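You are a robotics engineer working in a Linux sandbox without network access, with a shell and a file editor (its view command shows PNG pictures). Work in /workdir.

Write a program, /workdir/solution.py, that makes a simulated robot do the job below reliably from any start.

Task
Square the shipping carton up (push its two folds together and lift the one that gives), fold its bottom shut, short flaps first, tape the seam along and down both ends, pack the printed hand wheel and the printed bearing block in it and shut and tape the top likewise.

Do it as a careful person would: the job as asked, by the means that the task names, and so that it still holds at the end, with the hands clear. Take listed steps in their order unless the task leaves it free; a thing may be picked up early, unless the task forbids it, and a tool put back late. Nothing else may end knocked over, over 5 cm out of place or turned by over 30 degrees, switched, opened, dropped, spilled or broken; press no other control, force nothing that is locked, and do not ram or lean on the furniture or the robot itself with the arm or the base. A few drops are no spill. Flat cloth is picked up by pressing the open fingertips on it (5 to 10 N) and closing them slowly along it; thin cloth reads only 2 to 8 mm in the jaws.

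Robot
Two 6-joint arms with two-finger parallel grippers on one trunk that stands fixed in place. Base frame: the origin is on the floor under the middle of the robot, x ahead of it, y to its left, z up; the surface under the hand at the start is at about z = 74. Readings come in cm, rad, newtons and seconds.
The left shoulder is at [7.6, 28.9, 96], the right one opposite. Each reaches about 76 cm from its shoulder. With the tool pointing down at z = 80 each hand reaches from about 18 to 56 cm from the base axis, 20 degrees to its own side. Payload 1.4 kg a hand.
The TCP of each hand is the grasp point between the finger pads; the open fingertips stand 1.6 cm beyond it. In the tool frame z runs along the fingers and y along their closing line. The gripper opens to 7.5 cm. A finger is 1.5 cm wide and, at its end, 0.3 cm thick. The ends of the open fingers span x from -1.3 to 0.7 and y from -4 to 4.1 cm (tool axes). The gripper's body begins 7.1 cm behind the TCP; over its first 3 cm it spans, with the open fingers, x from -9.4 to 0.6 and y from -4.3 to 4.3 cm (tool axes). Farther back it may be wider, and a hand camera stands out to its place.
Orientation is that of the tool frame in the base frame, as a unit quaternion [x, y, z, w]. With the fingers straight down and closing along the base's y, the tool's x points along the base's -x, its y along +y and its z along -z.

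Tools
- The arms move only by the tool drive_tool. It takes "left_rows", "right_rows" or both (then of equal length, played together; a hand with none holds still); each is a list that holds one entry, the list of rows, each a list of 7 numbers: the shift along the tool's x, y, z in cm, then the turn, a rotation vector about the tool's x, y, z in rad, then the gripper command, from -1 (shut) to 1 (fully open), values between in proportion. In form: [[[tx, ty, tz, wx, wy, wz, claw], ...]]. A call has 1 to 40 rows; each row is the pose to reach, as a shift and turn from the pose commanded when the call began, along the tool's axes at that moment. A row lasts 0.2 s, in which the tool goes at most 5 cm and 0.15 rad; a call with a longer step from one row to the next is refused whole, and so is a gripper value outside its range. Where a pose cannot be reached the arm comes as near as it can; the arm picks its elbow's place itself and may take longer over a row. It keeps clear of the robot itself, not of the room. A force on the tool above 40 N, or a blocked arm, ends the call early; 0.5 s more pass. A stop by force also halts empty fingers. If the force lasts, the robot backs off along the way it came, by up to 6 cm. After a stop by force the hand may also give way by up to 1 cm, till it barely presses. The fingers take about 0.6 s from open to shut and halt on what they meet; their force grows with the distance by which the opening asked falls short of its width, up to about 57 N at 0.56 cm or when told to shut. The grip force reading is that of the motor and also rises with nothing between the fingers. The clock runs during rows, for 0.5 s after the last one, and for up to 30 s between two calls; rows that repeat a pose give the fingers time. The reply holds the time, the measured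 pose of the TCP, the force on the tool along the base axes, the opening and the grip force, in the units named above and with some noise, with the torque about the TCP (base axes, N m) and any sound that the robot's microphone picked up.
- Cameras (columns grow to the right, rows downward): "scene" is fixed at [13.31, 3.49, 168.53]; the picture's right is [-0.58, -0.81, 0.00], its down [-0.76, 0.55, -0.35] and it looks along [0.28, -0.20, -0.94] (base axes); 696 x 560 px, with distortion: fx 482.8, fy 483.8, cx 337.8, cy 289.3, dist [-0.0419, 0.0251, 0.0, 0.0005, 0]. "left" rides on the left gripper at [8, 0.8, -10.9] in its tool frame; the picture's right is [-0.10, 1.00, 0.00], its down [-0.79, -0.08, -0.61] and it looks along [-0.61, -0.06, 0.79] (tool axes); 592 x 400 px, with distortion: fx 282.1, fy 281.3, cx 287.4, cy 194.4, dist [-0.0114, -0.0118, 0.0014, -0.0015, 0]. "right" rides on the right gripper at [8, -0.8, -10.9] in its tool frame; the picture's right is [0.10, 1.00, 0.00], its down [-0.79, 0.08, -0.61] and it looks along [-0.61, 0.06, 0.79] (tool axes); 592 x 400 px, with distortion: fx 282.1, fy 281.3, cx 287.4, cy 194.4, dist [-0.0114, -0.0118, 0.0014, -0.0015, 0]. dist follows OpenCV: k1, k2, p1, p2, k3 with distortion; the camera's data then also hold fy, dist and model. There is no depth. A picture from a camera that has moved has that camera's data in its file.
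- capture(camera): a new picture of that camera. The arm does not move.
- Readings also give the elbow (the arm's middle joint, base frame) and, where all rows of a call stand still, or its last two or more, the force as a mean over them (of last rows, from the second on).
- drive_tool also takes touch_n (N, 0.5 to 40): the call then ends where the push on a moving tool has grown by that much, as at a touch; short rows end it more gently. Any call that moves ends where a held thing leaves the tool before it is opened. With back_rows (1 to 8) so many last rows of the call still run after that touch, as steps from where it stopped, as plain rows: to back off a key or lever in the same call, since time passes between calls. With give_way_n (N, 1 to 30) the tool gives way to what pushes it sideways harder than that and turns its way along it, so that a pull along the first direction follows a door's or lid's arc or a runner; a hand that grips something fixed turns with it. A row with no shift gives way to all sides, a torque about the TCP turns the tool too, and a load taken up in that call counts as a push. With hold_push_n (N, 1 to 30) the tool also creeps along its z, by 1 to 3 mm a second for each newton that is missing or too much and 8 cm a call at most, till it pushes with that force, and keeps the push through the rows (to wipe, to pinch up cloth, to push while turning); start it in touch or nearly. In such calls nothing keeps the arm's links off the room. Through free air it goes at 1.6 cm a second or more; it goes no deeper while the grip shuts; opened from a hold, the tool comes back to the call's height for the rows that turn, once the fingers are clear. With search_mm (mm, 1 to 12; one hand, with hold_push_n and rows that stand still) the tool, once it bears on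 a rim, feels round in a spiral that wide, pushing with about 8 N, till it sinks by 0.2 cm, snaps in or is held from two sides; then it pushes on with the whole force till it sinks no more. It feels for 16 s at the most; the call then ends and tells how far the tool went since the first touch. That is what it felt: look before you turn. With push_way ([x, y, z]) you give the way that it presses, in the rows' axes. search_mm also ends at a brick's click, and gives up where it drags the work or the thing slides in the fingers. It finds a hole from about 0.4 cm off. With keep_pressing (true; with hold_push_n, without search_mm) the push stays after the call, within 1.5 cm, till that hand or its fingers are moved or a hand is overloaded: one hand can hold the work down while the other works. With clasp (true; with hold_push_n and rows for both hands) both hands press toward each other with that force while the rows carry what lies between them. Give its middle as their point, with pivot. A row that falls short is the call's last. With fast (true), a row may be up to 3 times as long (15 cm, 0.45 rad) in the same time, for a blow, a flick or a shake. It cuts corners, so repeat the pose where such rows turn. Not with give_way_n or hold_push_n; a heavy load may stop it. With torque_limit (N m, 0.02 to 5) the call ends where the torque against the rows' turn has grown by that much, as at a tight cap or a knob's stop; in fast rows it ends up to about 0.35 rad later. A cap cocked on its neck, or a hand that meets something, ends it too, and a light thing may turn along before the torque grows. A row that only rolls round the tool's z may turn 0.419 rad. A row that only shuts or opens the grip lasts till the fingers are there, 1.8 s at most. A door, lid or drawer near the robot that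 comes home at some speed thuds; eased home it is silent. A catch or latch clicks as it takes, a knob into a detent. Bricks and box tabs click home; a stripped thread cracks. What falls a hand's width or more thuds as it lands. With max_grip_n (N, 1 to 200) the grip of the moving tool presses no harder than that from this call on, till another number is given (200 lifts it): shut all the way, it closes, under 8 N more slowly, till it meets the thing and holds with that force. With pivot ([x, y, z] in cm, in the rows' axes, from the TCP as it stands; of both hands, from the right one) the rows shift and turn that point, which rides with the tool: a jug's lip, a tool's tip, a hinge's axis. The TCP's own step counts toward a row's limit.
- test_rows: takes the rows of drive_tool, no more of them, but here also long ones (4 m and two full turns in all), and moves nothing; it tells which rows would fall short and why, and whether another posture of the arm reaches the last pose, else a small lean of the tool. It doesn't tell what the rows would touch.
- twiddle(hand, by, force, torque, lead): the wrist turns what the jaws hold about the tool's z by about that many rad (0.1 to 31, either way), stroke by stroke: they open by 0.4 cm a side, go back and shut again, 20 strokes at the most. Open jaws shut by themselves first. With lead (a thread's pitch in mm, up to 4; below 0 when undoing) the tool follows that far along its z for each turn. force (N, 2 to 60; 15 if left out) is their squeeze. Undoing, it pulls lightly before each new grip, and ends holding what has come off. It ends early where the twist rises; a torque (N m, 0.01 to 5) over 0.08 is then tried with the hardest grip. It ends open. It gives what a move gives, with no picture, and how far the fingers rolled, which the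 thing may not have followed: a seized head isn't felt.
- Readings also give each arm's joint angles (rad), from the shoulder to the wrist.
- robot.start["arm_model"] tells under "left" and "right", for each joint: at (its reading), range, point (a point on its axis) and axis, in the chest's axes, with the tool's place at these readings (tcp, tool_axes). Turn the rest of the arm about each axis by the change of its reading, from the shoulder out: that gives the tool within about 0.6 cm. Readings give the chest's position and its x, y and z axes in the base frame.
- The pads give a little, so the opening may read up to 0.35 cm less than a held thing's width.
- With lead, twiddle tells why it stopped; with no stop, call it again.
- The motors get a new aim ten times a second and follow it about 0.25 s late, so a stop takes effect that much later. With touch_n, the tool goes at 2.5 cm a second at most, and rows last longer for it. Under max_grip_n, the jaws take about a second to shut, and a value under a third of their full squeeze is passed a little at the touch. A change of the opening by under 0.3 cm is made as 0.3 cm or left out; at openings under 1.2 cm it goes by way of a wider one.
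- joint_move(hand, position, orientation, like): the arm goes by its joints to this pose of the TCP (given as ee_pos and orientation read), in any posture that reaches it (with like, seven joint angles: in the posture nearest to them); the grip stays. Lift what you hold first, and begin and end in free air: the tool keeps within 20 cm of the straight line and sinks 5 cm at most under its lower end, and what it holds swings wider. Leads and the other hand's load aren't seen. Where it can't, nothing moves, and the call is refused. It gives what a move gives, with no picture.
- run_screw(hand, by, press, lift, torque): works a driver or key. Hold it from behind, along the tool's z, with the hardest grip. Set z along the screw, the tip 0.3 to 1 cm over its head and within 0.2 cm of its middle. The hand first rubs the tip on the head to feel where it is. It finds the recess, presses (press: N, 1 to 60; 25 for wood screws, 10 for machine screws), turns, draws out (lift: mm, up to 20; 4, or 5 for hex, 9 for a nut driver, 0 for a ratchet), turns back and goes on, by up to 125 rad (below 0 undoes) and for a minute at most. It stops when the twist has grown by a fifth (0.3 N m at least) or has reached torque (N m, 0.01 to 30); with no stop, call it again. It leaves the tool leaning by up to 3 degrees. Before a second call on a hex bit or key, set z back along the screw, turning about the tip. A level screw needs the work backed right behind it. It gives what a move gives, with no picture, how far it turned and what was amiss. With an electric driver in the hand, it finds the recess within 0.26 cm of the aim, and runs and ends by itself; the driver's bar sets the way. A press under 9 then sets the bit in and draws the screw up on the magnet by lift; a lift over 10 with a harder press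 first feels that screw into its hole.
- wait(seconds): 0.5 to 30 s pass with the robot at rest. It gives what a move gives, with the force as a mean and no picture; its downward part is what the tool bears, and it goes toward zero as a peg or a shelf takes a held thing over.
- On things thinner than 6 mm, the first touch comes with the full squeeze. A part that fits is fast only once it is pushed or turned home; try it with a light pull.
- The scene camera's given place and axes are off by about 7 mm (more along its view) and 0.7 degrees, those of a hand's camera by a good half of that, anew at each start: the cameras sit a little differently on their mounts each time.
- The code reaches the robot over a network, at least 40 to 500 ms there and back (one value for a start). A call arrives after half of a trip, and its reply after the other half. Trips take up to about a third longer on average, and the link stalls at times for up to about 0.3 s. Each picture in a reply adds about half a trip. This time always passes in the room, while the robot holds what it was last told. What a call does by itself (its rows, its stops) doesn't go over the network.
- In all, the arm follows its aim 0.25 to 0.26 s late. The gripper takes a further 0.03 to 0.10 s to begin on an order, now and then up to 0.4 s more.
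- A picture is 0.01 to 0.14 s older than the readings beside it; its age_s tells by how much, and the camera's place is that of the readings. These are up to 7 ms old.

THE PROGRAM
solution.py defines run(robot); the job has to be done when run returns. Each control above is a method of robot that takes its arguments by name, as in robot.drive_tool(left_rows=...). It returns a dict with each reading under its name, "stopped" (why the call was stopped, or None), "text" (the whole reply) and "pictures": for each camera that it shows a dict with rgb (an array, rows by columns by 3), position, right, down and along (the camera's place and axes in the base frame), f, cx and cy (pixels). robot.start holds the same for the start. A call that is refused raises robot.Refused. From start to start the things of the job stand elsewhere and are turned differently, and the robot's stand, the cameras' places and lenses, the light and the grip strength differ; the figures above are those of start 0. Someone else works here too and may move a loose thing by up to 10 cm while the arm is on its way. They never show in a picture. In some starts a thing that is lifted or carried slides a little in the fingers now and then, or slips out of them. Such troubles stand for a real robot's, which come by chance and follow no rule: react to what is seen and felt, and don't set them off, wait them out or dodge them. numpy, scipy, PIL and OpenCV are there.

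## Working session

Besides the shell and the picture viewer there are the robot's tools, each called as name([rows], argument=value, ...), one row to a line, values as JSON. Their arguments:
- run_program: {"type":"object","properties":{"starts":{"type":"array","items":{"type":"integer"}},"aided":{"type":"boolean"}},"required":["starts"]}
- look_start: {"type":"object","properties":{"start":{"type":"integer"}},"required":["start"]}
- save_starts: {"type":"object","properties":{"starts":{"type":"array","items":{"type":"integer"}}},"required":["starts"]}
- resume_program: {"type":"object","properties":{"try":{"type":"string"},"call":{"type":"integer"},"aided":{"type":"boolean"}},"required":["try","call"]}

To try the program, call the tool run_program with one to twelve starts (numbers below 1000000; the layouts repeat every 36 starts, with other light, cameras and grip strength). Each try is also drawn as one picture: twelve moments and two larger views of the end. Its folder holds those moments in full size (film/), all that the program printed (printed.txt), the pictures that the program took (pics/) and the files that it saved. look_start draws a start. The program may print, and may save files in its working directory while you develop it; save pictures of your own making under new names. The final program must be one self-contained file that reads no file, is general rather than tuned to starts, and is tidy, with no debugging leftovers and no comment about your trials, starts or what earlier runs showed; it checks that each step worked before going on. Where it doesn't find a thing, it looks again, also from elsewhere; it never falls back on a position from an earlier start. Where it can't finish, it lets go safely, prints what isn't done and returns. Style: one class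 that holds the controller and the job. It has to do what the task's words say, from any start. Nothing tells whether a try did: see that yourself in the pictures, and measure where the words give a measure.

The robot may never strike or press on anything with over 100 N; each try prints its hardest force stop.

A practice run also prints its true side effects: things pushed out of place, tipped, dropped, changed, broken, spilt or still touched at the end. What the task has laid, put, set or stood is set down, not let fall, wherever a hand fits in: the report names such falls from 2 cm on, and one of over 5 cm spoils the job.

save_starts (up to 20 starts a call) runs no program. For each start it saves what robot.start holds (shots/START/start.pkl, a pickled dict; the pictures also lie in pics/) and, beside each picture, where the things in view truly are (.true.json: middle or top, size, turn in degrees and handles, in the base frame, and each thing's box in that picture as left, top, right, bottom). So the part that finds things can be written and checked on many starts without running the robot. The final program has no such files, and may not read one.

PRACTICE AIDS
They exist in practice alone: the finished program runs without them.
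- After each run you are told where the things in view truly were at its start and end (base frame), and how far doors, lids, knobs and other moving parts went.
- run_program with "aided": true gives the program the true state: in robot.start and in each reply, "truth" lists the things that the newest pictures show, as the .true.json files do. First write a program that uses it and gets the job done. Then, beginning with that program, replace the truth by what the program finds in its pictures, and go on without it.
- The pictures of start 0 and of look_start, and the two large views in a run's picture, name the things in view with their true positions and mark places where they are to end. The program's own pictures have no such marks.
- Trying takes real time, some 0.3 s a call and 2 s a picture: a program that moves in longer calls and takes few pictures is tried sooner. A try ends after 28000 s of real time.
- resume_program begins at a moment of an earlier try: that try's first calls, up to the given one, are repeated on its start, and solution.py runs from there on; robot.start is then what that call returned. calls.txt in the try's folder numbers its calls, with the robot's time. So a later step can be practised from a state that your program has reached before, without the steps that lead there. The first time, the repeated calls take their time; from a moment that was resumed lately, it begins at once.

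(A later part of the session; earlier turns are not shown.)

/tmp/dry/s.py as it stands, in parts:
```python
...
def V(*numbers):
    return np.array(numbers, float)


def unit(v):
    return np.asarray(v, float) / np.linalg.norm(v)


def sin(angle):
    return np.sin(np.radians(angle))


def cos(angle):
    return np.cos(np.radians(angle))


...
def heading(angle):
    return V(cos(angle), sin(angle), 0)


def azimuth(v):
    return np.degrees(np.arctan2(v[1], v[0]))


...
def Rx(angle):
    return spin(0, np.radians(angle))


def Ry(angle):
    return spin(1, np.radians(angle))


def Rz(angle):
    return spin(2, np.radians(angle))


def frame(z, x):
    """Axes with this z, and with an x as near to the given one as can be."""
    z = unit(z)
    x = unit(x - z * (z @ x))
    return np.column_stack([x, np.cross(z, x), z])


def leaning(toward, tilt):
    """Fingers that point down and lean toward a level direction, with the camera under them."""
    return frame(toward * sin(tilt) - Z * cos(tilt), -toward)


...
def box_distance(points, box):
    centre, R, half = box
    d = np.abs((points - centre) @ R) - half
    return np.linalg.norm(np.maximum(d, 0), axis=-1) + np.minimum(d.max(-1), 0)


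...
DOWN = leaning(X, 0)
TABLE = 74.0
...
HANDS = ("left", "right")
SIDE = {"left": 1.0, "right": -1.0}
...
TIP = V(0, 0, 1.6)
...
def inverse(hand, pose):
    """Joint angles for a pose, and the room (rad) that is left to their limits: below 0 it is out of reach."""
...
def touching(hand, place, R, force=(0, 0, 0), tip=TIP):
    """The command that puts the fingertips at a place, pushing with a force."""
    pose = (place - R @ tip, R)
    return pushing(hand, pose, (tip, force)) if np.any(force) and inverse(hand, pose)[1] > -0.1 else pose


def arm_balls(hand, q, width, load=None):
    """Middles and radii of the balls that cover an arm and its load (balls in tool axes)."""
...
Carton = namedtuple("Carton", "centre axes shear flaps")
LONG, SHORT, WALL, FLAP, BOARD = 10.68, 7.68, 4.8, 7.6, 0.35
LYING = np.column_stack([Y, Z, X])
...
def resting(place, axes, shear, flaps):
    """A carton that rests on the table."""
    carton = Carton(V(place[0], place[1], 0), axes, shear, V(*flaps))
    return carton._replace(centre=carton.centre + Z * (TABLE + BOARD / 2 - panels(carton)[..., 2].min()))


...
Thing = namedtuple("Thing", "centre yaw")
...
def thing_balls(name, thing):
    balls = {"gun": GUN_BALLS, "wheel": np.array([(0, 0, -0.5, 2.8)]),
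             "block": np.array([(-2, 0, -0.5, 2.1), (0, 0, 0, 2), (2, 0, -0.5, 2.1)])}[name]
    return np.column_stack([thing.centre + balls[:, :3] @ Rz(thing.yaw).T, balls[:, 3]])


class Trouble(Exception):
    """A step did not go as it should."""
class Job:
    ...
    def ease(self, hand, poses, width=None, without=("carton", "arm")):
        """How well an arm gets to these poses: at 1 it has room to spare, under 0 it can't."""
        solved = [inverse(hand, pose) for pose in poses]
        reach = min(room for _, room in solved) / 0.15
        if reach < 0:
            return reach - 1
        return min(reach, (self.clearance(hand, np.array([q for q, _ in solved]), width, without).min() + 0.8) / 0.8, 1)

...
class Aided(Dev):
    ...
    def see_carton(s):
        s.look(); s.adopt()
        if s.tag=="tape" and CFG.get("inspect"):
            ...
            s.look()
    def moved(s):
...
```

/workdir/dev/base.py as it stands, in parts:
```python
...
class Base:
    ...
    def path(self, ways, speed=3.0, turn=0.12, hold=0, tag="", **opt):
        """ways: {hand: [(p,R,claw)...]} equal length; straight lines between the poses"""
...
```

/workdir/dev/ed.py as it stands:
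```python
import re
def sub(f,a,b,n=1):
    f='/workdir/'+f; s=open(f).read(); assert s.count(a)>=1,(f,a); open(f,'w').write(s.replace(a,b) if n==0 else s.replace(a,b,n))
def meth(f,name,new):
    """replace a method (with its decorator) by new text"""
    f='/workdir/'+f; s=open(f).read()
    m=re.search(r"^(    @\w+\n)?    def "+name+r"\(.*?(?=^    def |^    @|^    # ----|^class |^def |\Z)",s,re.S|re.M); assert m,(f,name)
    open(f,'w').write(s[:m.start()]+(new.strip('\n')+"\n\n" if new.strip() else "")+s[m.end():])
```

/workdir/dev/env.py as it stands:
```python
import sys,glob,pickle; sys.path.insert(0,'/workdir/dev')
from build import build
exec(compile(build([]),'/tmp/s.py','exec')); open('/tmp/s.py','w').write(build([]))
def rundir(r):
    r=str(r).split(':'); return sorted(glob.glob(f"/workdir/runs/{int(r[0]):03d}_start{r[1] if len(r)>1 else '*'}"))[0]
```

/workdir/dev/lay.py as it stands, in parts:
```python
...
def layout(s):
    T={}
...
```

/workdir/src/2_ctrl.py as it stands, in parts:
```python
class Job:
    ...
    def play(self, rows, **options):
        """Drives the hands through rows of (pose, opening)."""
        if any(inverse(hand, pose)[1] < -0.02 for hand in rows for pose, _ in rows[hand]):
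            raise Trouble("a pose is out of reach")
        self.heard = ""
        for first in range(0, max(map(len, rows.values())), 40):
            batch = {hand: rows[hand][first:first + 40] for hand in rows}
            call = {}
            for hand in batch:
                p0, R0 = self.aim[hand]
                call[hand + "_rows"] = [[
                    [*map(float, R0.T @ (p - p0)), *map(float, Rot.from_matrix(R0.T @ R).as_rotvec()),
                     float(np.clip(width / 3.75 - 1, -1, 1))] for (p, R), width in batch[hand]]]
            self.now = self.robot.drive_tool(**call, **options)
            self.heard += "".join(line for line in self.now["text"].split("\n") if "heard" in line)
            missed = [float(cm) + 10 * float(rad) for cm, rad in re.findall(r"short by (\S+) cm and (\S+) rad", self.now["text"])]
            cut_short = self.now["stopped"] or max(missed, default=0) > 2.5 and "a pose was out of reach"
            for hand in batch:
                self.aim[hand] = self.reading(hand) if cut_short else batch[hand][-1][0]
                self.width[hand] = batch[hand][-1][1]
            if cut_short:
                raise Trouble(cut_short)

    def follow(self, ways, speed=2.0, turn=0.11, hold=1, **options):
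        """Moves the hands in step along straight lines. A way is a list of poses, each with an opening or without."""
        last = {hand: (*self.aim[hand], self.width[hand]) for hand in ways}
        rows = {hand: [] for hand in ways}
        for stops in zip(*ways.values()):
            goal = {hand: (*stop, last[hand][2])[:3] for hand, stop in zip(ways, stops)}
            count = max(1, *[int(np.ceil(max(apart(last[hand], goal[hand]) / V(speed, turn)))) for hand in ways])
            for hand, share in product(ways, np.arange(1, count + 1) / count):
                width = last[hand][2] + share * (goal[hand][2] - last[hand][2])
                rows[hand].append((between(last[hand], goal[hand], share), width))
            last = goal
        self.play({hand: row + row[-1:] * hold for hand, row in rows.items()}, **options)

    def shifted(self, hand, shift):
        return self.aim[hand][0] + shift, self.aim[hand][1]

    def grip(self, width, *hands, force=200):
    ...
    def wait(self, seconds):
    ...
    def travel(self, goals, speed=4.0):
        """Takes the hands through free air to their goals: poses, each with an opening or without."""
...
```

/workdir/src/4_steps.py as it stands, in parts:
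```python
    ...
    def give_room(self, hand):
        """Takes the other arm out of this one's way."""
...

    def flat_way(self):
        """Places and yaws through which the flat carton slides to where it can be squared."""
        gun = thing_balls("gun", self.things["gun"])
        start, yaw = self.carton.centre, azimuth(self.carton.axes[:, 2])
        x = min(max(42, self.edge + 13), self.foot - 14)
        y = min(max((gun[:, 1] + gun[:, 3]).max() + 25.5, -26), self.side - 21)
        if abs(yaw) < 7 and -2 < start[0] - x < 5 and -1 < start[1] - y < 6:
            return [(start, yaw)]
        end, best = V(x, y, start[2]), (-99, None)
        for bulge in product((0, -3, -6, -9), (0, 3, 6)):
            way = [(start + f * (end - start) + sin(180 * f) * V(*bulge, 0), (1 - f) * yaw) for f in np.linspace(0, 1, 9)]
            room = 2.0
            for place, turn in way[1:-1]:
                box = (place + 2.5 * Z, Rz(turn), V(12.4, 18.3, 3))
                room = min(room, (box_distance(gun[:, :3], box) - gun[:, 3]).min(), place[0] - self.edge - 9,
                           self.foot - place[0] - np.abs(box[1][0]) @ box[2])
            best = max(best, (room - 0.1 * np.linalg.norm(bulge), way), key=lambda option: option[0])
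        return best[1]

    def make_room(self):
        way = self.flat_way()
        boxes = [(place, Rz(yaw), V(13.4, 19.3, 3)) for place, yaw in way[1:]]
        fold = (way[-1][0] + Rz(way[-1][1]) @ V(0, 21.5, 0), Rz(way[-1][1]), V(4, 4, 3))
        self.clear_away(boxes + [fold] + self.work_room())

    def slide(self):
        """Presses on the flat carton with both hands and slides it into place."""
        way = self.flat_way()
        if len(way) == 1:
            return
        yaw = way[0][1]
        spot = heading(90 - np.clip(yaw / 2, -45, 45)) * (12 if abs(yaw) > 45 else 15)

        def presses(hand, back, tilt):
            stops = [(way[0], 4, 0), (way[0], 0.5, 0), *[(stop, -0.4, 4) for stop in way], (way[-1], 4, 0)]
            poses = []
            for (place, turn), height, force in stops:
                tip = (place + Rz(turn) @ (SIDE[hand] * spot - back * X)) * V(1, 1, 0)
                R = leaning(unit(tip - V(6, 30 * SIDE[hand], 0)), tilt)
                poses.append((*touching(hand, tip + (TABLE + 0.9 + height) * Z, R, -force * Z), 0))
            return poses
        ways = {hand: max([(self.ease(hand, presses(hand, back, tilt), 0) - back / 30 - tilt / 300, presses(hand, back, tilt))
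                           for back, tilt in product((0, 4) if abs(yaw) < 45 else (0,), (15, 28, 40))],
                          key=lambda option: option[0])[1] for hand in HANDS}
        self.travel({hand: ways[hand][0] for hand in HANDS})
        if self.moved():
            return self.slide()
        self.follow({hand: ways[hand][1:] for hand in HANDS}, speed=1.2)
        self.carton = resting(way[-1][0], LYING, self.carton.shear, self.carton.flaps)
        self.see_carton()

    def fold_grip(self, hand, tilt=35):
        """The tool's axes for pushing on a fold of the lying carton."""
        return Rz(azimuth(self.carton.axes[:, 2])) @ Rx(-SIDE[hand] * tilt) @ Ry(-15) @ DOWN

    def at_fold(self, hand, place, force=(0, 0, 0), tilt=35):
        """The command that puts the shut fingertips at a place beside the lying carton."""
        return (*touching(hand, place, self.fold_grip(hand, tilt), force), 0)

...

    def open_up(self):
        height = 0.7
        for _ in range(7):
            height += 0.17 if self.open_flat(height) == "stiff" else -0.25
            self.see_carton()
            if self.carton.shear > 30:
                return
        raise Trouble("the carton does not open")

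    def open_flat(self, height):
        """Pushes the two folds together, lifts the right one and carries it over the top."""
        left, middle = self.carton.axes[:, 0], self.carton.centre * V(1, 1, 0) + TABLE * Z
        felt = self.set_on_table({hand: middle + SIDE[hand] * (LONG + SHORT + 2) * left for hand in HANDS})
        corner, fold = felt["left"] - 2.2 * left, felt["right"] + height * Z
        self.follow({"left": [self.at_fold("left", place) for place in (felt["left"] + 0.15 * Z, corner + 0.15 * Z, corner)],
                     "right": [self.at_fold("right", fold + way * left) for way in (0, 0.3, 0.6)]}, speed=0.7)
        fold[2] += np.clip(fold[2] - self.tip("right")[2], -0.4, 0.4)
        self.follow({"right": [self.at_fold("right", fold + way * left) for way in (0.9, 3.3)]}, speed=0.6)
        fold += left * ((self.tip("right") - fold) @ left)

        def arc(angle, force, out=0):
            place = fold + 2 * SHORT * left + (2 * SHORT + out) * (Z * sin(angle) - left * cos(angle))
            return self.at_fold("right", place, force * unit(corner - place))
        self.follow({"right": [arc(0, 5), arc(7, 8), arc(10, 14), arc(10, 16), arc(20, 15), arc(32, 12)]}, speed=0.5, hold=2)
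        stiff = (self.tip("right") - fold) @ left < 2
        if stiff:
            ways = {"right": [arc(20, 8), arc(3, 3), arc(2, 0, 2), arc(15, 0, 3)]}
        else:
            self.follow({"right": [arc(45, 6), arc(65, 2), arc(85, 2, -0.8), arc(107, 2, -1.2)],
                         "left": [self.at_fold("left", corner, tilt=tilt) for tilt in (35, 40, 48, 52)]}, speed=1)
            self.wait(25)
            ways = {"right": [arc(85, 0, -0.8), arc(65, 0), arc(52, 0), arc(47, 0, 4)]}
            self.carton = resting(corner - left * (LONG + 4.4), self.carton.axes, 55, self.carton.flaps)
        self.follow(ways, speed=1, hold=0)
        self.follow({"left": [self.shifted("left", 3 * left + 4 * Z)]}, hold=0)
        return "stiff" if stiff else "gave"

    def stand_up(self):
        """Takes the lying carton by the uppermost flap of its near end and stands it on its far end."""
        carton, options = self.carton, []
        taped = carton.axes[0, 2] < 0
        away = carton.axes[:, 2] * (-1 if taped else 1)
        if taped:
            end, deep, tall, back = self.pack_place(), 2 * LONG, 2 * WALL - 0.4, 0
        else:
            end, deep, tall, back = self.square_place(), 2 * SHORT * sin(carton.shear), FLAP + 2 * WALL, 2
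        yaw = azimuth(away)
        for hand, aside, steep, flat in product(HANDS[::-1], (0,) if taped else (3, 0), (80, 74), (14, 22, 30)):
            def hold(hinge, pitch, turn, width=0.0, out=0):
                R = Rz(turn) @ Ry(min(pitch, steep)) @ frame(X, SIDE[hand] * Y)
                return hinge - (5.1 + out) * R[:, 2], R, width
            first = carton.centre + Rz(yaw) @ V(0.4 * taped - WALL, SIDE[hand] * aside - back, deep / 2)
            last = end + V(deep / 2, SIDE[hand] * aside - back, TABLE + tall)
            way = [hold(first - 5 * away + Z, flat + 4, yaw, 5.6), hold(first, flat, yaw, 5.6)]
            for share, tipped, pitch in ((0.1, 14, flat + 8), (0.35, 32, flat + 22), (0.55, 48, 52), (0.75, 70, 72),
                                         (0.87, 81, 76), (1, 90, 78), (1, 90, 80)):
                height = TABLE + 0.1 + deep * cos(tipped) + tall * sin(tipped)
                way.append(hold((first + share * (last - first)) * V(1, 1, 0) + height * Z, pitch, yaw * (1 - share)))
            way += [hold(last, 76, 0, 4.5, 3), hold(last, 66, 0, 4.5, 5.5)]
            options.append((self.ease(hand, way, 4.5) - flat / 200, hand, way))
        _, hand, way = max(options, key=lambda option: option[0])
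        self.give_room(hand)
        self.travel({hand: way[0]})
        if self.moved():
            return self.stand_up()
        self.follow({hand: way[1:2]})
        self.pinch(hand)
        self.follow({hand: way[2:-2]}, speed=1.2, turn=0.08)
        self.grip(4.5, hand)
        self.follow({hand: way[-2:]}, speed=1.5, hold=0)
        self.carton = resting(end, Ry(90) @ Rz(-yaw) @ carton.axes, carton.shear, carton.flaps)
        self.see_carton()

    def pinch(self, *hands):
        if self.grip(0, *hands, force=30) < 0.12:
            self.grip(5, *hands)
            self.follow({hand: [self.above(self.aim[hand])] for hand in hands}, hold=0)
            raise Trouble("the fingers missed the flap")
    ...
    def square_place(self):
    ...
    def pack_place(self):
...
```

```bash
cd /workdir && python3 dev/lg.py 70:33 2 3 c | head -30; python3 - <<'E'
exec(open('dev/env.py').read())
for r in ('70:27','70:33','70:0','70:5','70:11'):
    n,st=pickle.load(open(rundir(r)+'/state03.pkl','rb'))
    j=Job.__new__(Job); j.__dict__.update(st); j.carton=Carton(*st['carton']); j.things={n:Thing(*t) for n,t in st['things'].items()}
    left, middle = j.carton.axes[:, 0], j.carton.centre * V(1, 1, 0) + TABLE * Z
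    out=[]
    for hand in HANDS:
        pose=j.at_fold(hand, middle + SIDE[hand] * (LONG + SHORT + 2) * left)
        q=inverse(hand,pose)[0]; m,rad=arm_balls(hand,q,0)
        for nme,t in j.things.items():
            b=thing_balls(nme,t); d=(np.linalg.norm(m[:,None]-b[:,:3],axis=-1)-b[:,3]-rad[:,None]).min()
            if d<3: out.append((hand,nme,round(d,1)))
    print(r,n,j.things['gun'],j.edge,j.side,out)
E
```

```text
# STEP 2 slide
[3] l11 [34.6 9.8 80.4] F[-1.8 0 0.3] r11 [38 -20.2 80.4] F[-1.7 -0.2 -0.6]  | [36.8 -5 74.7] +b y13 sh=2 0 0 - 0|0 0 - 0
[5] l17 [43.3 6.4 80.4] F[2.7 -1.7 -1.6] r17 [39.8 -23.6 80.4] F[-2.4 -0.3 -0.3]  | [40.4 -7.5 74.7] +b y1 sh=2 0 0 - 0|0 0 - -0
[6] l9 [48.1 30.1 98] F[-3 0.5 -2.3] r9 [48 -30.1 86] F[-1.2 0.2 -0.7]
cap  | [40.4 -7.5 74.7] +b y1 sh=2 - - - 0|0 0 - -0
# STEP 3 open
[8] l8 [39.9 13.9 79.8] F[0.9 -0.1 0.8] r8 [40.5 -28.9 79.8] F[-0.9 -0.2 0.7]  | [40.4 -7.5 74.7] +b y1 sh=2 0 0 - 0|0 0 - -0
[10] l8 [39.6 13.8 75.2] F[-2.8 4.9 10] r8 [40.4 -28.3 75.6] F[-2.5 1 17.6]
[11] l9 [39.5 11.6 75.3] F[-1.6 0.1 1.1] r9 [40.3 -28.1 76.5] F[1.3 -1.1 -0.8]
[12] r7 [40.3 -25.4 76.5] F[1 -0.7 -0.9]
[13] r30 [39.1 -20.4 86.2] F[0.9 -0.4 -1.3]
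[14] l20 [39.7 12 75] F[0.2 0 1.4] r20 [39.8 -5.8 90.1] F[-2.3 -1.6 0.9]  | [40.4 -7.6 74.7] +b y1 sh=2 0 0 - 0|0 0 - -0
[15] wait t=61.7
[16] r21 [40.3 -23.1 90.6] F[-0.8 0.7 -1.7]
[17] l3 [39.6 15 78.9] F[0.2 -0.3 -1.9]
[19] l5 [39.5 13.7 79.6] F[1.6 -0.3 -0.9] r5 [40.3 -28.8 79.9] F[-1.6 -0.2 1.3]
[21] l8 [39.4 13.6 75.2] F[-4.4 6.3 11.4] r8 [40.4 -28.4 75.6] F[-1.2 0.8 15.4]
[22] l9 [39.6 11.5 75.4] F[0.5 0.5 1.3] r9 [40.4 -28.2 76.2] F[1.2 -0.8 -2.2]
[23] r7 [40.4 -25.8 76] F[1.1 -0.8 -1.1]  | [40.4 -7.4 74.7] +b y1 tilt=1 sh=2 0 0 - 0|0 0 - -0
[24] r29 [39 -20.9 85.9] F[0.7 -0.7 -0.8]  | [40.4 -7.5 74.7] +b y1 sh=2 0 0 - 0|0 0 - -0
[25] l20 [39.6 11.9 75] F[-0.1 0.5 0.7] r20 [39.8 -6.3 89.7] F[-1.4 -1.1 -0.8]
[26] wait t=112.8
[27] r21 [40.3 -23.8 90.3] F[-0.2 1.6 -0.2]
[28] l3 [39.6 14.8 78.9] F[0.7 -1.3 -2.7]
[30] l4 [39.5 13.7 79.8] F[0 0.1 -0.9] r4 [40.3 -28.9 79.9] F[0.1 0.5 1]
[32] l8 [39.4 13.6 75.2] F[-2.6 5.8 12.2] r8 [40.3 -28.3 75.5] F[-2.3 0.8 15.6]
[33] l8 [39.4 13 75.6] F[0.5 1.5 1.9] w0.58 r8 [40.3 -28.2 75.7] F[-0.2 0 0.2] STOP stopped in row 8 (left hand): the force on the tool passed its limit at 43 N (the readings are from after the stop); the
70:27 18 Thing(centre=array([ 46.6, -44.1,  76.9]), yaw=10.0) 24.5 24.25 [('right', 'gun', np.float64(-2.8))]
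70:33 7 Thing(centre=array([ 38.7, -41.5,  76.9]), yaw=9.0) 19.7 30.0 [('left', 'block', np.float64(2.3)), ('left', 'wheel', np.float64(1.0)), ('right', 'gun', np.float64(-2.2))]
70:0 25 Thing(centre=array([ 46.5, -56.8,  76.9]), yaw=1.0) 23.75 16.25 [('right', 'gun', np.float64(-0.5))]
70:5 26 Thing(centre=array([ 46.6, -59.1,  76.9]), yaw=10.0) 23.75 11.0 [('right', 'gun', np.float64(-2.4))]
70:11 16 Thing(centre=array([ 58.9, -56.9,  76.9]), yaw=31.0) 34.0 10.25 [('right', 'gun', np.float64(0.4))]
```

```bash
cd /workdir && cat dev/dry2.py dev/lay.py; python3 - <<'E'
exec(open('dev/env.py').read())
from lay import layout
E=pickle.load(open('/workdir/dev/edges.pkl','rb')); E.update({4:(23.5,26),12:(30.2,30),17:(25.2,9),28:(24.5,20),33:(19.7,30)})
for s in sorted(range(36),key=lambda s:E[s][1]):
    T=layout(s); f=lambda n:"(%3.0f,%3.0f)"%tuple(T[n]['centre'][:2]) if n in T else "    -    "
    print("%2d e%2.0f s%2.0f"%(s,*E[s]),'w',f('printed hand wheel'),'b',f('printed bearing block'),'g',f('red tape gun'),T.get('red tape gun',{}).get('yaw'),'lf',f('carton leaflet'),'c',f('shipping carton inside') if 'centre' in T.get('shipping carton inside',{}) else f('shipping carton'))
E
```

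```text
import sys,os,pickle,io,contextlib; sys.path.insert(0,'/workdir/dev')
from build import build; from lay import layout
src=build([]); os.makedirs('/tmp/dry',exist_ok=True); os.chdir('/tmp/dry'); open('s.py','w').write(src); exec(compile(src,'/tmp/dry/s.py','exec'))
class Fake:
    Refused=Exception
    def __init__(s,k):
        st=pickle.load(open(f'/workdir/shots/{k}/start.pkl','rb')); s.p={h:(V(*st[h+'_ee_pos']),Rot.from_quat(st[h+'_orientation']).as_matrix()) for h in HANDS}; s.t=0
        s.start={**s.out(),'pictures':st['pictures']}
    def out(s):
        d=dict(time_s=round(s.t,1),stopped=None,text='',pictures=dict(left=None,right=None,scene=None))
        for h in HANDS: d.update({h+'_ee_pos':s.p[h][0],h+'_orientation':Rot.from_matrix(s.p[h][1]).as_quat(),h+'_width':2.2,h+'_wrist_force':[0,0,0]})
        return d
    def drive_tool(s,**k):
        for h in HANDS:
            if h+'_rows' in k:
                rows=np.array([[0]*7]+k[h+'_rows'][0]); assert np.linalg.norm(np.diff(rows[:,:3],axis=0),axis=1).max()<5
                Q=Rot.from_rotvec(rows[:,3:6]); assert (Q[:-1].inv()*Q[1:]).magnitude().max()<.15
                r=rows[-1]; p,M=s.p[h]; s.p[h]=(p+M@r[:3],M@Q[-1].as_matrix()); n=len(rows)
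        s.t+=.2*n+.3; return s.out()
    def capture(s,**k): return s.out()
    def wait(s,seconds): s.t+=seconds; return s.out()
class Dry(Dev):
    def spy(s,*a): pass
    def note(s,*a): pass
    def survey(s):
        T=layout(s.no); s.look(np.array([(x,y,TABLE) for x in (28,45,62) for y in range(-62,26,12)]))
        c=true_carton(T,None) if s.no!=7 else resting((39.5,-10),Rz(91)@LYING,2,(0,0,0,0))
        s.carton=resting(c.centre,Rz(azimuth(c.axes[:,2]))@LYING,2,(0,0,0,0)); s.T=T
        for n in NAMES: s.things[n]=s.true_thing(n) or Thing(c.centre*V(1,1,0)+V(4,-31,76.9),8)
        s.gun_home=s.things['gun']; s.T={}
        key=min(CFG["edges"],key=lambda k:np.linalg.norm(V(*k)-np.r_[s.things["wheel"].centre[:2],s.things["block"].centre[:2]]))
        s.edge,s.side=CFG["edges"][key]; lf=T.get("carton leaflet"); s.foot=lf["centre"][0]-10.5 if lf else max(s.edge+37,panels(s.carton)[...,0].max()+2)
        s.end=lf["centre"][1]+22 if lf else s.side-10
    def see_carton(s): s.look()
    def moved(s): return False
    def see_close(s,h,n): return s.things[n]
    def feel(s,place,pitch,toward,force=2.5): s.roll(place,pitch,force*toward,(0,0,0))
    def roll(s,place,pitch,force=(0,0,0),*a,**k): s.follow({"right":[s.roller_command(place,pitch,force)]}); s.last=place+(.5*Z if force[2]<-5 else 0)-(2*Z+1.5*X if place[0]<-11 and force[2]<-5 else 0); return True
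    def roller(s): return s.last
    def tip(s,h): return super().tip(h)+(s.fake(h))
    def fake(s,h): return Y*(-SIDE[h]*.3*s.robot.n) if 0 else 0
    def set_on_table(s,p): super().set_on_table(p); return p
    def store(s,n,k,*h):
        a=s.things[n].centre; super().store(n,k,*h); b=s.things[n].centre
        room=min(box_distance(b*V(1,1,0)+x[0]*Z,x) for x in k)-SIZE[n][0]/2
        s.msg.append(f"{n[0]}{a[:2].round()}>{b[:2].round()}r{room:.0f}")
    def play(s,rows,**o):
        for h in rows:
            q=[inverse(h,p) for p,_ in rows[h]]; m=min(r for _,r in q); i=np.argmin([r for _,r in q]); Q=np.array([x for x,_ in q])
            if m<-.5: print(s.tag,[(t.name,t.lineno) for t in traceback.extract_stack()[-5:-1]],np.degrees(Q[max(i-3,0):i+3]).round())
            if m<0:
                j=np.argmin(np.minimum(Q[i]-LOW,HIGH-Q[i])); s.bad(f"{h[0]}q{j+1 if min(Q[i,j]-LOW[j],HIGH[j]-Q[i,j])<=m+1e-9 else 'R'}",m,rows[h][i][0][0])
                rows[h]=[(forward(h,np.clip(x,LOW,HIGH)) if r<0 else p,w) for (p,w),(x,r) in zip(rows[h],q)]
            oq=np.array([inverse(OTHER[h],p)[0] for p,_ in rows[OTHER[h]]]) if OTHER[h] in rows else None
            ld=s.load[h]; M,rad=arm_balls(h,Q,rows[h][-1][1],ld)
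            d=(box_distance(M,TRUNK)-rad)[:,4:].min()
            if d<0: s.bad(h[0]+"trunk",d,'')
            d=(np.max([(V(s.foot,0,TABLE)-M)@unit(V(1,0,-.5)),M[...,2]-101,M[...,1]-s.end,s.end-44-M[...,1]],0)-rad).min()
            if d<0: s.bad(h[0]+"leaf",d,'')
            d=(M[...,2]-rad-TABLE)[:,:CAMERA_BALL+1].min()
            if d<0.2: s.bad(h[0]+"table",d,'')
            N,r2=arm_balls(OTHER[h],s.joints(OTHER[h]) if oq is None else oq,s.width[OTHER[h]],s.load[OTHER[h]])
            d=(np.linalg.norm(M[:,:,None]-N[...,None,:,:],axis=-1)-rad[:,None]-r2).min()
            if d<(-1.3 if s.tag=="tip over" else 0): s.bad("arms",d,'')
        try: super().play(rows,**o)
        except AssertionError: s.aim.update({h:rows[h][-1][0] for h in rows}); s.robot.r.p.update(s.aim); s.now=s.robot.r.out(); s.bad("jump",0,'')
    def bad(s,what,v,x):
        k=f"{s.k}{s.tag[:6]}:{what}"
        if v<=s.issues.get(k,(9,))[0]: s.issues[k]=(v,x)
    def open_up(s): s.open_flat(.7)
    def square(s): s.twist()
    def tip(s,h): return super().tip(h)
def one(k):
    j=Dry(Fake(k)); j.no=k; j.issues={}; j.msg=[]
    with contextlib.redirect_stdout(io.StringIO()) as f: j.main()
    return f"{k} {' '.join(j.msg)} {f.getvalue().strip()} "+" ".join(f"{a}={v:.2f}"+(f"{x.round()}" if VERB and len(x) else "") for a,(v,x) in j.issues.items())
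VERB=len(sys.argv)>1 and len(sys.argv)<6
if __name__=="__main__":
    from multiprocessing import Pool
    with Pool(2) as p:
        for r in p.imap(one,[int(a) for a in sys.argv[1:]] or range(36)): print(r,flush=True)
import json,glob,numpy as np
def layout(s):
    T={}
    for c in ('scene','left','right'):
        d=json.load(open(f'/workdir/shots/{s}/pics/000_{c}.true.json'))
        for t in d['things']: T[t['name']]=t
    return T
if __name__=="__main__":
  for s in range(36):
    T=layout(s)
    if 'shipping carton' in T:
        c=T['shipping carton']; yaw=c['yaw']; y=np.radians(yaw); m=np.array(c['centre'][:2])+7.5*np.array([np.cos(y),np.sin(y)])
    else:
        k=[n for n in T if 'carton' in n and 'axis' in T[n]]
        w=[n for n in k if n.endswith('back wall')]
        if w:
            a=T[w[0]]['axis']; yaw=np.degrees(np.arctan2(-a[1],-a[0]))-90; y=np.radians(yaw); m=np.array(T[w[0]]['centre'][:2])-7.5*np.array([np.cos(y),np.sin(y)])
        else: m=[0,0]; yaw=-90
    f=lambda n:(lambda t:"(%3.0f,%3.0f,%4.0f)"%(*t['centre'][:2],t.get('yaw',0)) if t else '      -       ')(T.get(n))
    lf=[f(n) for n in T if ('leaflet' in n or 'sheet' in n or 'instr' in n) and T[n]['centre'][1]>-45]
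    print("%2d C(%3.0f,%3.0f,%4.0f)"%(s,*m,yaw+90),'W',f('printed hand wheel')[:8],'B',f('printed bearing block'),'G',f('red tape gun'),*lf)
20 e25 s 9 w ( 49,-10) b ( 36,  4) g ( 48,-50) 14.0 lf     -     c ( 43,-27)
17 e25 s 9 w ( 38,  2) b ( 54,  0) g     -     None lf     -     c ( 45,-25)
 3 e26 s 9 w ( 31,  0) b ( 42,  3) g ( 48,-60) 1.0 lf     -     c     -    
26 e26 s10 w ( 34, -6) b ( 47, -2) g ( 46,-60) 16.0 lf     -     c     -    
11 e34 s10 w ( 44,  3) b ( 67,  3) g     -     None lf     -     c ( 49,-17)
16 e25 s10 w ( 58,  4) b ( 32,  2) g ( 44,-54) 10.0 lf ( 75,-39) c     -    
 5 e24 s11 w ( 30,  2) b ( 54, -5) g ( 47,-59) 10.0 lf     -     c ( 43,-20)
 6 e30 s11 w ( 46,  1) b ( 37, -2) g ( 54,-56) 16.0 lf     -     c ( 47,-20)
34 e30 s11 w ( 37,  2) b ( 55, -5) g     -     None lf     -     c ( 48,-20)
35 e30 s14 w ( 50,  3) b ( 43,  2) g     -     None lf     -     c ( 44,-18)
25 e30 s14 w ( 38,  5) b ( 63, -6) g     -     None lf     -     c ( 42,-16)
19 e24 s15 w ( 46,  7) b ( 32, -2) g ( 44,-51) 5.0 lf ( 74,-18) c ( 51,-16)
 8 e30 s15 w ( 52, 10) b ( 44,  4) g ( 49,-53) 13.0 lf     -     c ( 50,-18)
10 e33 s15 w ( 59,  1) b ( 43, 11) g     -     None lf     -     c ( 53,-16)
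 0 e24 s16 w ( 34,  3) b ( 46,  3) g ( 46,-57) 1.0 lf     -     c ( 38,-14)
24 e34 s16 w ( 52, 12) b ( 68, -1) g     -     None lf     -     c ( 53,-16)
 1 e26 s17 w ( 37,  8) b ( 39,  0) g ( 47,-56) 6.0 lf ( 68,-15) c ( 45,-16)
22 e36 s18 w ( 40, 15) b ( 64,  9) g     -     None lf     -     c ( 53,-10)
32 e26 s19 w ( 37,  5) b ( 58,  8) g     -     None lf     -     c ( 50,-12)
 9 e26 s20 w ( 36,  9) b ( 46, 10) g ( 50,-46) 2.0 lf ( 75, -8) c ( 46,-11)
18 e24 s20 w ( 36,  9) b ( 47, 11) g ( 51,-52) 3.0 lf     -     c ( 45,-12)
30 e29 s20 w ( 47, 14) b ( 41,  3) g     -     None lf     -     c ( 52,-15)
28 e24 s20 w ( 65,  8) b ( 41, 10) g ( 47,-45) -3.0 lf     -     c ( 44, -7)
13 e21 s20 w ( 27, 13) b ( 54,  8) g ( 41,-47) 18.0 lf ( 74,-23) c ( 34, -9)
 7 e20 s21 w ( 24, 12) b ( 48,  9) g ( 42,-49) 10.0 lf     -     c     -    
21 e24 s24 w ( 32,  1) b ( 55, 13) g ( 47,-41) 26.0 lf     -     c ( 50, -5)
14 e20 s24 w ( 29, 18) b ( 56, 17) g ( 40,-45) -4.0 lf ( 68,-22) c ( 40, -4)
27 e24 s24 w ( 33,  9) b ( 57, 17) g ( 47,-44) 10.0 lf     -     c ( 43, -6)
15 e23 s24 w ( 36, 14) b ( 56, 16) g     -     None lf ( 72,-11) c ( 46, -8)
23 e24 s25 w ( 53, 18) b ( 42, 18) g ( 48,-45) -9.0 lf ( 74,-13) c ( 38, -6)
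31 e20 s25 w ( 30, 16) b ( 48,  8) g ( 42,-44) 10.0 lf ( 72,-15) c ( 41, -7)
 4 e24 s26 w ( 36, 18) b ( 45, 17) g ( 44,-39) 14.0 lf     -     c ( 44, -4)
29 e24 s26 w ( 32, 18) b ( 43, 17) g ( 49,-43) -1.0 lf     -     c ( 51, -6)
12 e30 s30 w ( 44, 24) b ( 58, 13) g ( 53,-43) 6.0 lf     -     c ( 50, -4)
33 e20 s30 w ( 36, 22) b ( 46, 24) g ( 39,-42) 9.0 lf ( 66,  1) c ( 35,  2)
 2 e25 s31 w ( 61, 24) b ( 36, 21) g ( 44,-35) 5.0 lf ( 67, -3) c ( 41, -1)
```

```bash
cd /workdir && python3 dev/dry2.py 20 17 3 26 11 16 5 6 34 35 0 24 1 2 33 | cut -c1-260; python3 - <<'E'
exec(open('dev/env.py').read())
import types
j=Job.__new__(Job); j.load={h:None for h in HANDS}; j.width={h:0 for h in HANDS}; j.things={}; j.edge=20; j.foot=70; j.end=30; j.carton=None
print("flat pitch needed (right | left), ease")
for y in range(-24,-3,4):
    row=[]
    for x in (40,43,46,49):
        cell=[]
        for hand in HANDS[::-1]:
            got='--'
            for flat in (6,14,22,30):
                best=-9
                for aside,yw in product((3,0,-3),(0,-15,-30,15,30)):
                    if yw*SIDE[hand]>0 or (yw and not YW) if (YW:=True) else 0: continue
                    R=Rz(yw)@Ry(flat)@frame(X,SIDE[hand]*Y)
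                    hinge=V(x-WALL,y+SIDE[hand]*aside-3,TABLE+13)
                    way=[(hinge-5.1*R[:,2]-5*X+Z,R),(hinge-5.1*R[:,2],R)]
                    e=j.ease(hand,way,5.6)
                    if e>best: best,arg=e,(aside,yw)
                if best>.6: got=f"{flat}{arg}"; break
            cell.append(got)
        row.append(" ".join(cell))
    print(y," | ".join(row))
E
```

```text
20 b[36.  4.]>[62.  3.]r3 w[ 49. -10.]>[28.  5.]r-0 b[62.  3.]>[42.  5.]r2 st 42,-7,-25 45,-3,-16 DONE 22 315 t 784 real 5 
17 w[38.  2.]>[29.  6.]r-0 b[54.  0.]>[60.  6.]r2 b[60.  6.]>[41.  6.]r2 st 42,-7,-25 45,-9,-25 DONE 22 315 t 785 real 5 
3 b[42.  3.]>[60.  6.]r3 w[31.  0.]>[30.  6.]r-1 b[60.  6.]>[41.  6.]r2 st 42,-7,-25 45,-5,-19 DONE 22 316 t 785 real 5 
26 b[47. -2.]>[59.  6.]r2 w[34. -6.]>[29.  6.]r0 b[59.  6.]>[41.  5.]r2 st 42,-7,-25 45,-7,-22 DONE 22 308 t 774 real 5 
11 w[44.  3.]>[60.  6.]r-1 st 46,-3,-22 47,-1,-19 FAIL 13 pack block call 165: Trouble('the block is out of reach') @ <lambda>:1219 > pack:598 > store:44 > store:553 > pick:514 
16 b[32.  2.]>[28.  7.]r0 st 42,-7,-25 45,-1,-13 DONE 22 297 t 739 real 5 
5 w[30.  2.]>[27.  8.]r2 b[54. -5.]>[58.  8.]r2 b[58.  8.]>[39.  6.]r3 st 42,-7,-25 44,-5,-16 DONE 22 316 t 789 real 5 20tape:rleaf=-0.43
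6 w[46.  1.]>[57.  8.]r2 b[37. -2.]>[36.  8.]r-1 w[57.  8.]>[41.  6.]r3 st 42,-7,-25 47,-1,-19 DONE 22 316 t 788 real 5 
34 w[37.  2.]>[57.  8.]r2 b[55. -5.]>[50.  8.]r-1 w[57.  8.]>[40.  6.]r3 st 43,-7,-25 47,-1,-19 DONE 22 316 t 794 real 5 
35 w[50.  3.]>[50.  9.]r2 b[43.  2.]>[36. 10.]r2 st 43,-7,-25 48,1,-16 DONE 22 305 t 752 real 5 
0 w[34.  3.]>[34. 10.]r2 b[46.  3.]>[49. 11.]r2 st 42,-7,-25 44,-5,-16 DONE 22 305 t 752 real 6 20tape:rleaf=-0.43
24 b[68. -1.]>[39. 10.]r2 st 45,-3,-22 47,1,-16 DONE 22 299 t 753 real 6 
1 w[37.  8.]>[35. 10.]r3 b[39.  0.]>[49. 11.]r2 st 42,-7,-25 40,-3,-13 DONE 22 307 t 758 real 5 20tape:rleaf=-0.62
2 b[36. 21.]>[32. 23.]r2 st 42,-8,-25 39,-8,-25 DONE 22 298 t 762 real 4 20tape:rtrunk=-0.12
33  st 42,-13,-37 39,-11,-25 DONE 22 291 t 721 real 5 20tape:rleaf=-0.40 20tape:rtrunk=-0.18
flat pitch needed (right | left), ease
-24 -- -- | -- 22(3, -15) | -- 14(3, -15) | 30(-3, 0) 14(3, -15)
-20 30(-3, 0) -- | 30(-3, 0) 22(3, -15) | 30(-3, 0) 14(3, 0) | 22(-3, 0) 14(3, 0)
-16 30(0, 0) 30(3, 0) | 22(-3, 0) 22(3, 0) | 14(-3, 0) 14(3, 0) | 14(-3, 0) 14(3, 0)
-12 30(3, 0) 30(3, 0) | 22(0, 0) 22(3, 0) | 14(0, 0) 14(3, 0) | 14(0, 0) 14(3, 0)
-8 30(3, 0) 30(3, 0) | 22(3, 0) 22(3, 0) | 14(3, 0) 14(3, 0) | 14(3, 0) 14(3, 0)
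-4 30(3, 0) 30(3, 0) | 22(3, 0) 22(3, 0) | 14(3, 0) 14(3, 0) | 14(3, 0) 14(3, 0)
```

```bash
cd /workdir && python3 - <<'E'
import sys; sys.path.insert(0,'dev')
from ed import *
F='src/2_ctrl.py'
sub(F,'''            if cut_short:
                raise Trouble(cut_short)
''','''            if cut_short and "touch_n" in options and "touch" in cut_short:
                return True
            if cut_short:
                raise Trouble(cut_short)
''')
sub(F,'"""Drives the hands through rows of (pose, opening)."""','"""Drives the hands through rows of (pose, opening). Tells whether a touch that was asked for ended them."""')
sub(F,"        self.play({hand: row + row[-1:] * hold","        return self.play({hand: row + row[-1:] * hold")
sub(F,'''    def shifted(self''','''    def touch(self, hand, goal, force=3.0):
        """Moves a hand slowly toward a goal. Tells whether it met something on the way."""
        return self.follow({hand: [goal]}, speed=0.25, touch_n=force)

    def shifted(self''')
F='src/4_steps.py'
meth(F,'flat_way','''
    def flat_way(self):
        """Places and yaws through which the flat carton slides to where it can be squared."""
        gun = thing_balls("gun", self.things["gun"])
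        start, yaw = self.carton.centre, azimuth(self.carton.axes[:, 2])

        def gun_room(place, turn):
            R = Rz(turn) @ self.fold_grip("right", 0)
            tip = place * V(1, 1, 0) - (LONG + SHORT + 1.5) * heading(turn + 90) + TABLE * Z
            middles, radii = arm_balls("right", inverse("right", (tip - R @ TIP, R))[0], 0)
            return (np.linalg.norm(middles[:, None] - gun[:, :3], axis=-1) - gun[:, 3] - radii[:, None]).min()
        end = V(min(max(45.5, self.edge + 12), self.foot - 14), -17, start[2])
        while gun_room(end, 0) < 2 and end[1] < self.side - 22.5:
            end[1] += 0.5
        if (abs(yaw) < 7 and -1.5 < start[0] - end[0] < 3.5 and -2 < start[1] - end[1] < 4 and start[1] < self.side - 21.5
                and gun_room(start, yaw) > min(0.5, gun_room(end, 0) - 1)):
            return [(start, yaw)]
        best = (-99, None)
        for bulge in product((0, -3, -6, -9), (0, 3, 6)):
            way = [(start + f * (end - start) + sin(180 * f) * V(*bulge, 0), (1 - f) * yaw) for f in np.linspace(0, 1, 9)]
            room = 2.0
            for place, turn in way[1:-1]:
                box = (place + 2.5 * Z, Rz(turn), V(12.4, 18.3, 3))
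                room = min(room, (box_distance(gun[:, :3], box) - gun[:, 3]).min(), place[0] - self.edge - 9,
                           self.foot - place[0] - np.abs(box[1][0]) @ box[2])
            best = max(best, (room - 0.1 * np.linalg.norm(bulge), way), key=lambda option: option[0])
        return best[1]
''')
meth(F,'slide','''
    def slide(self):
        for _ in range(5):
            self.make_room()
            way = self.flat_way()
            if len(way) == 1:
                return
            self.slide_along(way)

    def slide_along(self, way):
        """Presses on the flat carton with both hands and slides it through places and yaws."""
        yaw = way[0][1]
        spot = heading(90 - np.clip(yaw / 2, -45, 45)) * (12 if abs(yaw) > 45 else 15)

        def presses(hand, back, tilt):
            tips = np.array([(place + Rz(turn) @ (SIDE[hand] * spot - back * X)) * V(1, 1, 0) for place, turn in way])
            drags = [unit(b - a + 1e-6) for a, b in zip(tips, tips[1:])]
            stops = [(tips[0], 4, 0 * Z), (tips[0], 0.5, 0 * Z), (tips[0], -0.3, -4 * Z),
                     *[(tip + 0.5 * drag, -0.3, 2 * drag - 4 * Z) for tip, drag in zip(tips[1:], drags)],
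                     (tips[-1], 0.3, 0 * Z), (tips[-1], 4, 0 * Z)]
            return [(*touching(hand, tip + (TABLE + 0.9 + height) * Z,
                               leaning(unit(tip - V(6, 30 * SIDE[hand], 0)), tilt), force), 0) for tip, height, force in stops]
        ways = {hand: max([(self.ease(hand, presses(hand, back, tilt), 0) - back / 30 - tilt / 300, presses(hand, back, tilt))
                           for back, tilt in product((0, 4) if abs(yaw) < 45 else (0,), (15, 28, 40))],
                          key=lambda option: option[0])[1] for hand in HANDS}
        self.travel({hand: ways[hand][0] for hand in HANDS})
        if not self.moved():
            self.follow({hand: ways[hand][1:-2] for hand in HANDS}, speed=1.2, hold=2)
            self.follow({hand: ways[hand][-2:] for hand in HANDS}, speed=1.2, hold=0)
            self.carton = resting(way[-1][0], LYING, self.carton.shear, self.carton.flaps)
            self.see_carton()
''')
meth(F,'fold_grip','''
    def fold_grip(self, hand, yaw, tilt=35):
        """The tool's axes for pushing on a fold of the lying carton."""
        return Rz(yaw) @ Rx(-SIDE[hand] * tilt) @ Ry(-15) @ DOWN
''')
sub(F,"touching(hand, place, self.fold_grip(hand, tilt), force)","touching(hand, place, self.fold_grip(hand, azimuth(self.carton.axes[:, 2]), tilt), force)")
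meth(F,'set_on_table','''
    def set_on_table(self, hand, place):
        """Lowers the fingertips to a place on the table. Gives the place at which the hand feels it."""
        for _ in range(3):
            if self.touch(hand, self.at_fold(hand, place - 1.5 * Z)) and self.tip(hand)[2] < TABLE + 1.7:
                return self.tip(hand)
        raise Trouble("the " + hand + " hand does not find the table")
''')
meth(F,'open_up','''
    def open_up(self):
        height = 0.6
        for _ in range(8):
            height += self.open_flat(height)
            self.see_carton()
            if self.carton.shear > 30:
                return
            self.slide()
        raise Trouble("the carton does not open")
''')
meth(F,'open_flat','''
    def open_flat(self, height):
        """Pushes the two folds together, lifts the right one and carries it over the top. The right fingertips have
        to meet the fold at the height of its crease: gives how much higher to try next."""
        left, middle = self.carton.axes[:, 0], self.carton.centre * V(1, 1, 0) + TABLE * Z
        places = {hand: middle + SIDE[hand] * (LONG + SHORT + 1.6) * left for hand in HANDS}
        self.travel({hand: self.at_fold(hand, places[hand] + 4.5 * Z) for hand in HANDS})
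        if self.moved():
            return 0
        self.follow({hand: [self.at_fold(hand, places[hand] + 2.2 * Z)] for hand in HANDS}, speed=1)
        corner, fold = (self.set_on_table(hand, places[hand]) for hand in HANDS)
        fold, start = fold + height * Z, fold
        self.follow({"left": [self.at_fold("left", corner, -3 * Z)], "right": [self.at_fold("right", fold + 0.3 * Z)]})
        for way in (0.3, 0.6):
            self.follow({"right": [self.at_fold("right", fold + way * left)]})
            fold[2] += np.clip(start[2] + height - self.tip("right")[2], -0.3, 0.3) * 0.7
        met = self.touch("right", self.at_fold("right", fold + 4.8 * left), 3.5)
        fold = self.tip("right")

        def arc(angle, force, out=0):
            place = fold + 2 * SHORT * left + (2 * SHORT + out) * (Z * sin(angle) - left * cos(angle))
            return self.at_fold("right", place, force * unit(corner - place))
        if met:
            self.follow({"right": [arc(0, 5), arc(7, 8), arc(10, 14), arc(10, 18), arc(20, 17), arc(32, 12)]}, speed=0.5, hold=2)
        stiff = met and (self.tip("right") - fold) @ left < 2
        if not met:
            way = [self.at_fold("right", fold + 4 * Z)]
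        elif stiff:
            way = [arc(20, 8), arc(3, 3), arc(2, 0, 2), arc(15, 0, 3)]
        else:
            self.follow({"right": [arc(45, 6), arc(65, 2), arc(85, 2, -0.8), arc(107, 2, -1.2)],
                         "left": [self.at_fold("left", corner, -2 * Z, tilt) for tilt in (35, 40, 48, 52)]}, speed=1)
            self.wait(25)
            way = [arc(85, 0, -0.8), arc(65, 0), arc(52, 0), arc(47, 0, 4)]
            self.carton = resting(corner - left * (LONG + 4.4), self.carton.axes, 55, self.carton.flaps)
        self.follow({"right": way}, speed=1, hold=0)
        self.follow({"left": [self.shifted("left", 2 * left + 4 * Z)]}, hold=0)
        return 0.2 if stiff else -0.15 if met else -0.27
''')
meth(F,'stand_up','''
    def stand_up(self):
        """Takes the lying carton by the uppermost flap of its near end and stands it on its far end."""
        carton, options = self.carton, []
        taped = carton.axes[0, 2] < 0
        away = carton.axes[:, 2] * (-1 if taped else 1)
        if taped:
            end, deep, tall, back = self.pack_place(), 2 * LONG, 2 * WALL - 0.4, 0
        else:
            end, deep, tall, back = self.square_place(), 2 * SHORT * sin(carton.shear), FLAP + 2 * WALL, SHORT * cos(carton.shear)
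        yaw = azimuth(away)
        for hand, aside, steep, flat in product(HANDS[::-1], (0,) if taped else (0, 2.5, -2.5), (80, 74), (10, 16, 22, 30)):
            def hold(share, tipped, pitch, lift=0.0, width=0.0, out=0.0):
                R = Rz(yaw * (1 - share)) @ Ry(min(pitch, steep)) @ frame(X, SIDE[hand] * Y)
                height = TABLE + BOARD / 2 + deep * cos(tipped) + tall * sin(tipped) + lift
                return (first + share * (last - first)) * V(1, 1, 0) + height * Z - (4.9 + out) * R[:, 2], R, width
            first = carton.centre + Rz(yaw) @ V(0.4 * taped - WALL, aside - back, 0)
            last = end + V(deep / 2, aside - back, 0)
            first, last = first, end + V(-deep / 2, aside - back, 0)
            sink = 0.4 - 4.9 * sin(flat)
            way = [hold(0, 0, flat + 4, sink - 1.2, 7, 5), hold(0, 0, flat, sink, 7), hold(0, 0, flat, sink + 0.6, 2.5),
                   hold(0, flat / 6, flat), hold(0.1, flat - 4, flat), hold(0.35, 36, max(flat, 40), 0.5), hold(0.55, 52, 55, 1),
                   hold(0.75, 70, 72, 1.5), hold(1, 90, 80, 2.5), hold(1, 90, 80, -1.5)]
            leave = [hold(1, 90, 76, 0, 4.5, 3), hold(1, 90, 66, 0, 4.5, 5.5)]
            options.append((self.ease(hand, way + leave, 4.5) - flat / 100 - abs(aside) / 100, hand, way, leave))
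        _, hand, way, leave = max(options, key=lambda option: option[0])
        self.give_room(hand)
        self.travel({hand: way[0]})
        if self.moved():
            return self.stand_up()
        self.follow({hand: way[1:3]}, speed=1.5, hold=0)
        self.follow({hand: way[3:4]}, speed=0.6, hold=0, max_grip_n=30)
        self.pinch(hand)
        self.follow({hand: way[4:-1]}, speed=1.2, turn=0.08, hold=2)
        self.touch(hand, way[-1])
        self.grip(4.5, hand)
        self.follow({hand: leave}, speed=1.5, hold=0)
        self.carton = resting(end, Ry(90) @ Rz(-yaw) @ carton.axes, carton.shear, carton.flaps)
        self.see_carton()
''')
s=open(F).read()
i=s.index("            last = end + V(deep / 2, aside - back, 0)\n"); print(s[i-200:i+200])
E
grep -n "last = end" -B2 -A3 dev/old_steps_lean.py | head -20; git status 2>/dev/null | head -2
```

```text
               return (first + share * (last - first)) * V(1, 1, 0) + height * Z - (4.9 + out) * R[:, 2], R, width
            first = carton.centre + Rz(yaw) @ V(0.4 * taped - WALL, aside - back, 0)
            last = end + V(deep / 2, aside - back, 0)
            first, last = first, end + V(-deep / 2, aside - back, 0)
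            sink = 0.4 - 4.9 * sin(flat)
            way = [hold(0, 0, flat +
295-                return hinge - (5.1 + back) * R[:, 2], R, width
296-            first = carton.centre + carton.axes @ V(SIDE[hand] * aside - SHORT * cos(carton.shear), SHORT, -WALL)
297:            last = end + V(SHORT, SIDE[hand] * aside, TABLE + FLAP + 2 * WALL)
298-            way = [hold(first - 5 * carton.axes[:, 2] + Z * 0.3, 18, yaw, 5.6), hold(first, 14, yaw, 5.6)]
299-            for share, height, pitch in ((0.1, 93.6, 22), (0.35, 96.3, 36), (0.55, 96.8, 50), (0.75, 95.2, 72), (0.87, 93.2, 76),
300-                                         (1, 91.2, 78), (1, 91.1, 80)):
```

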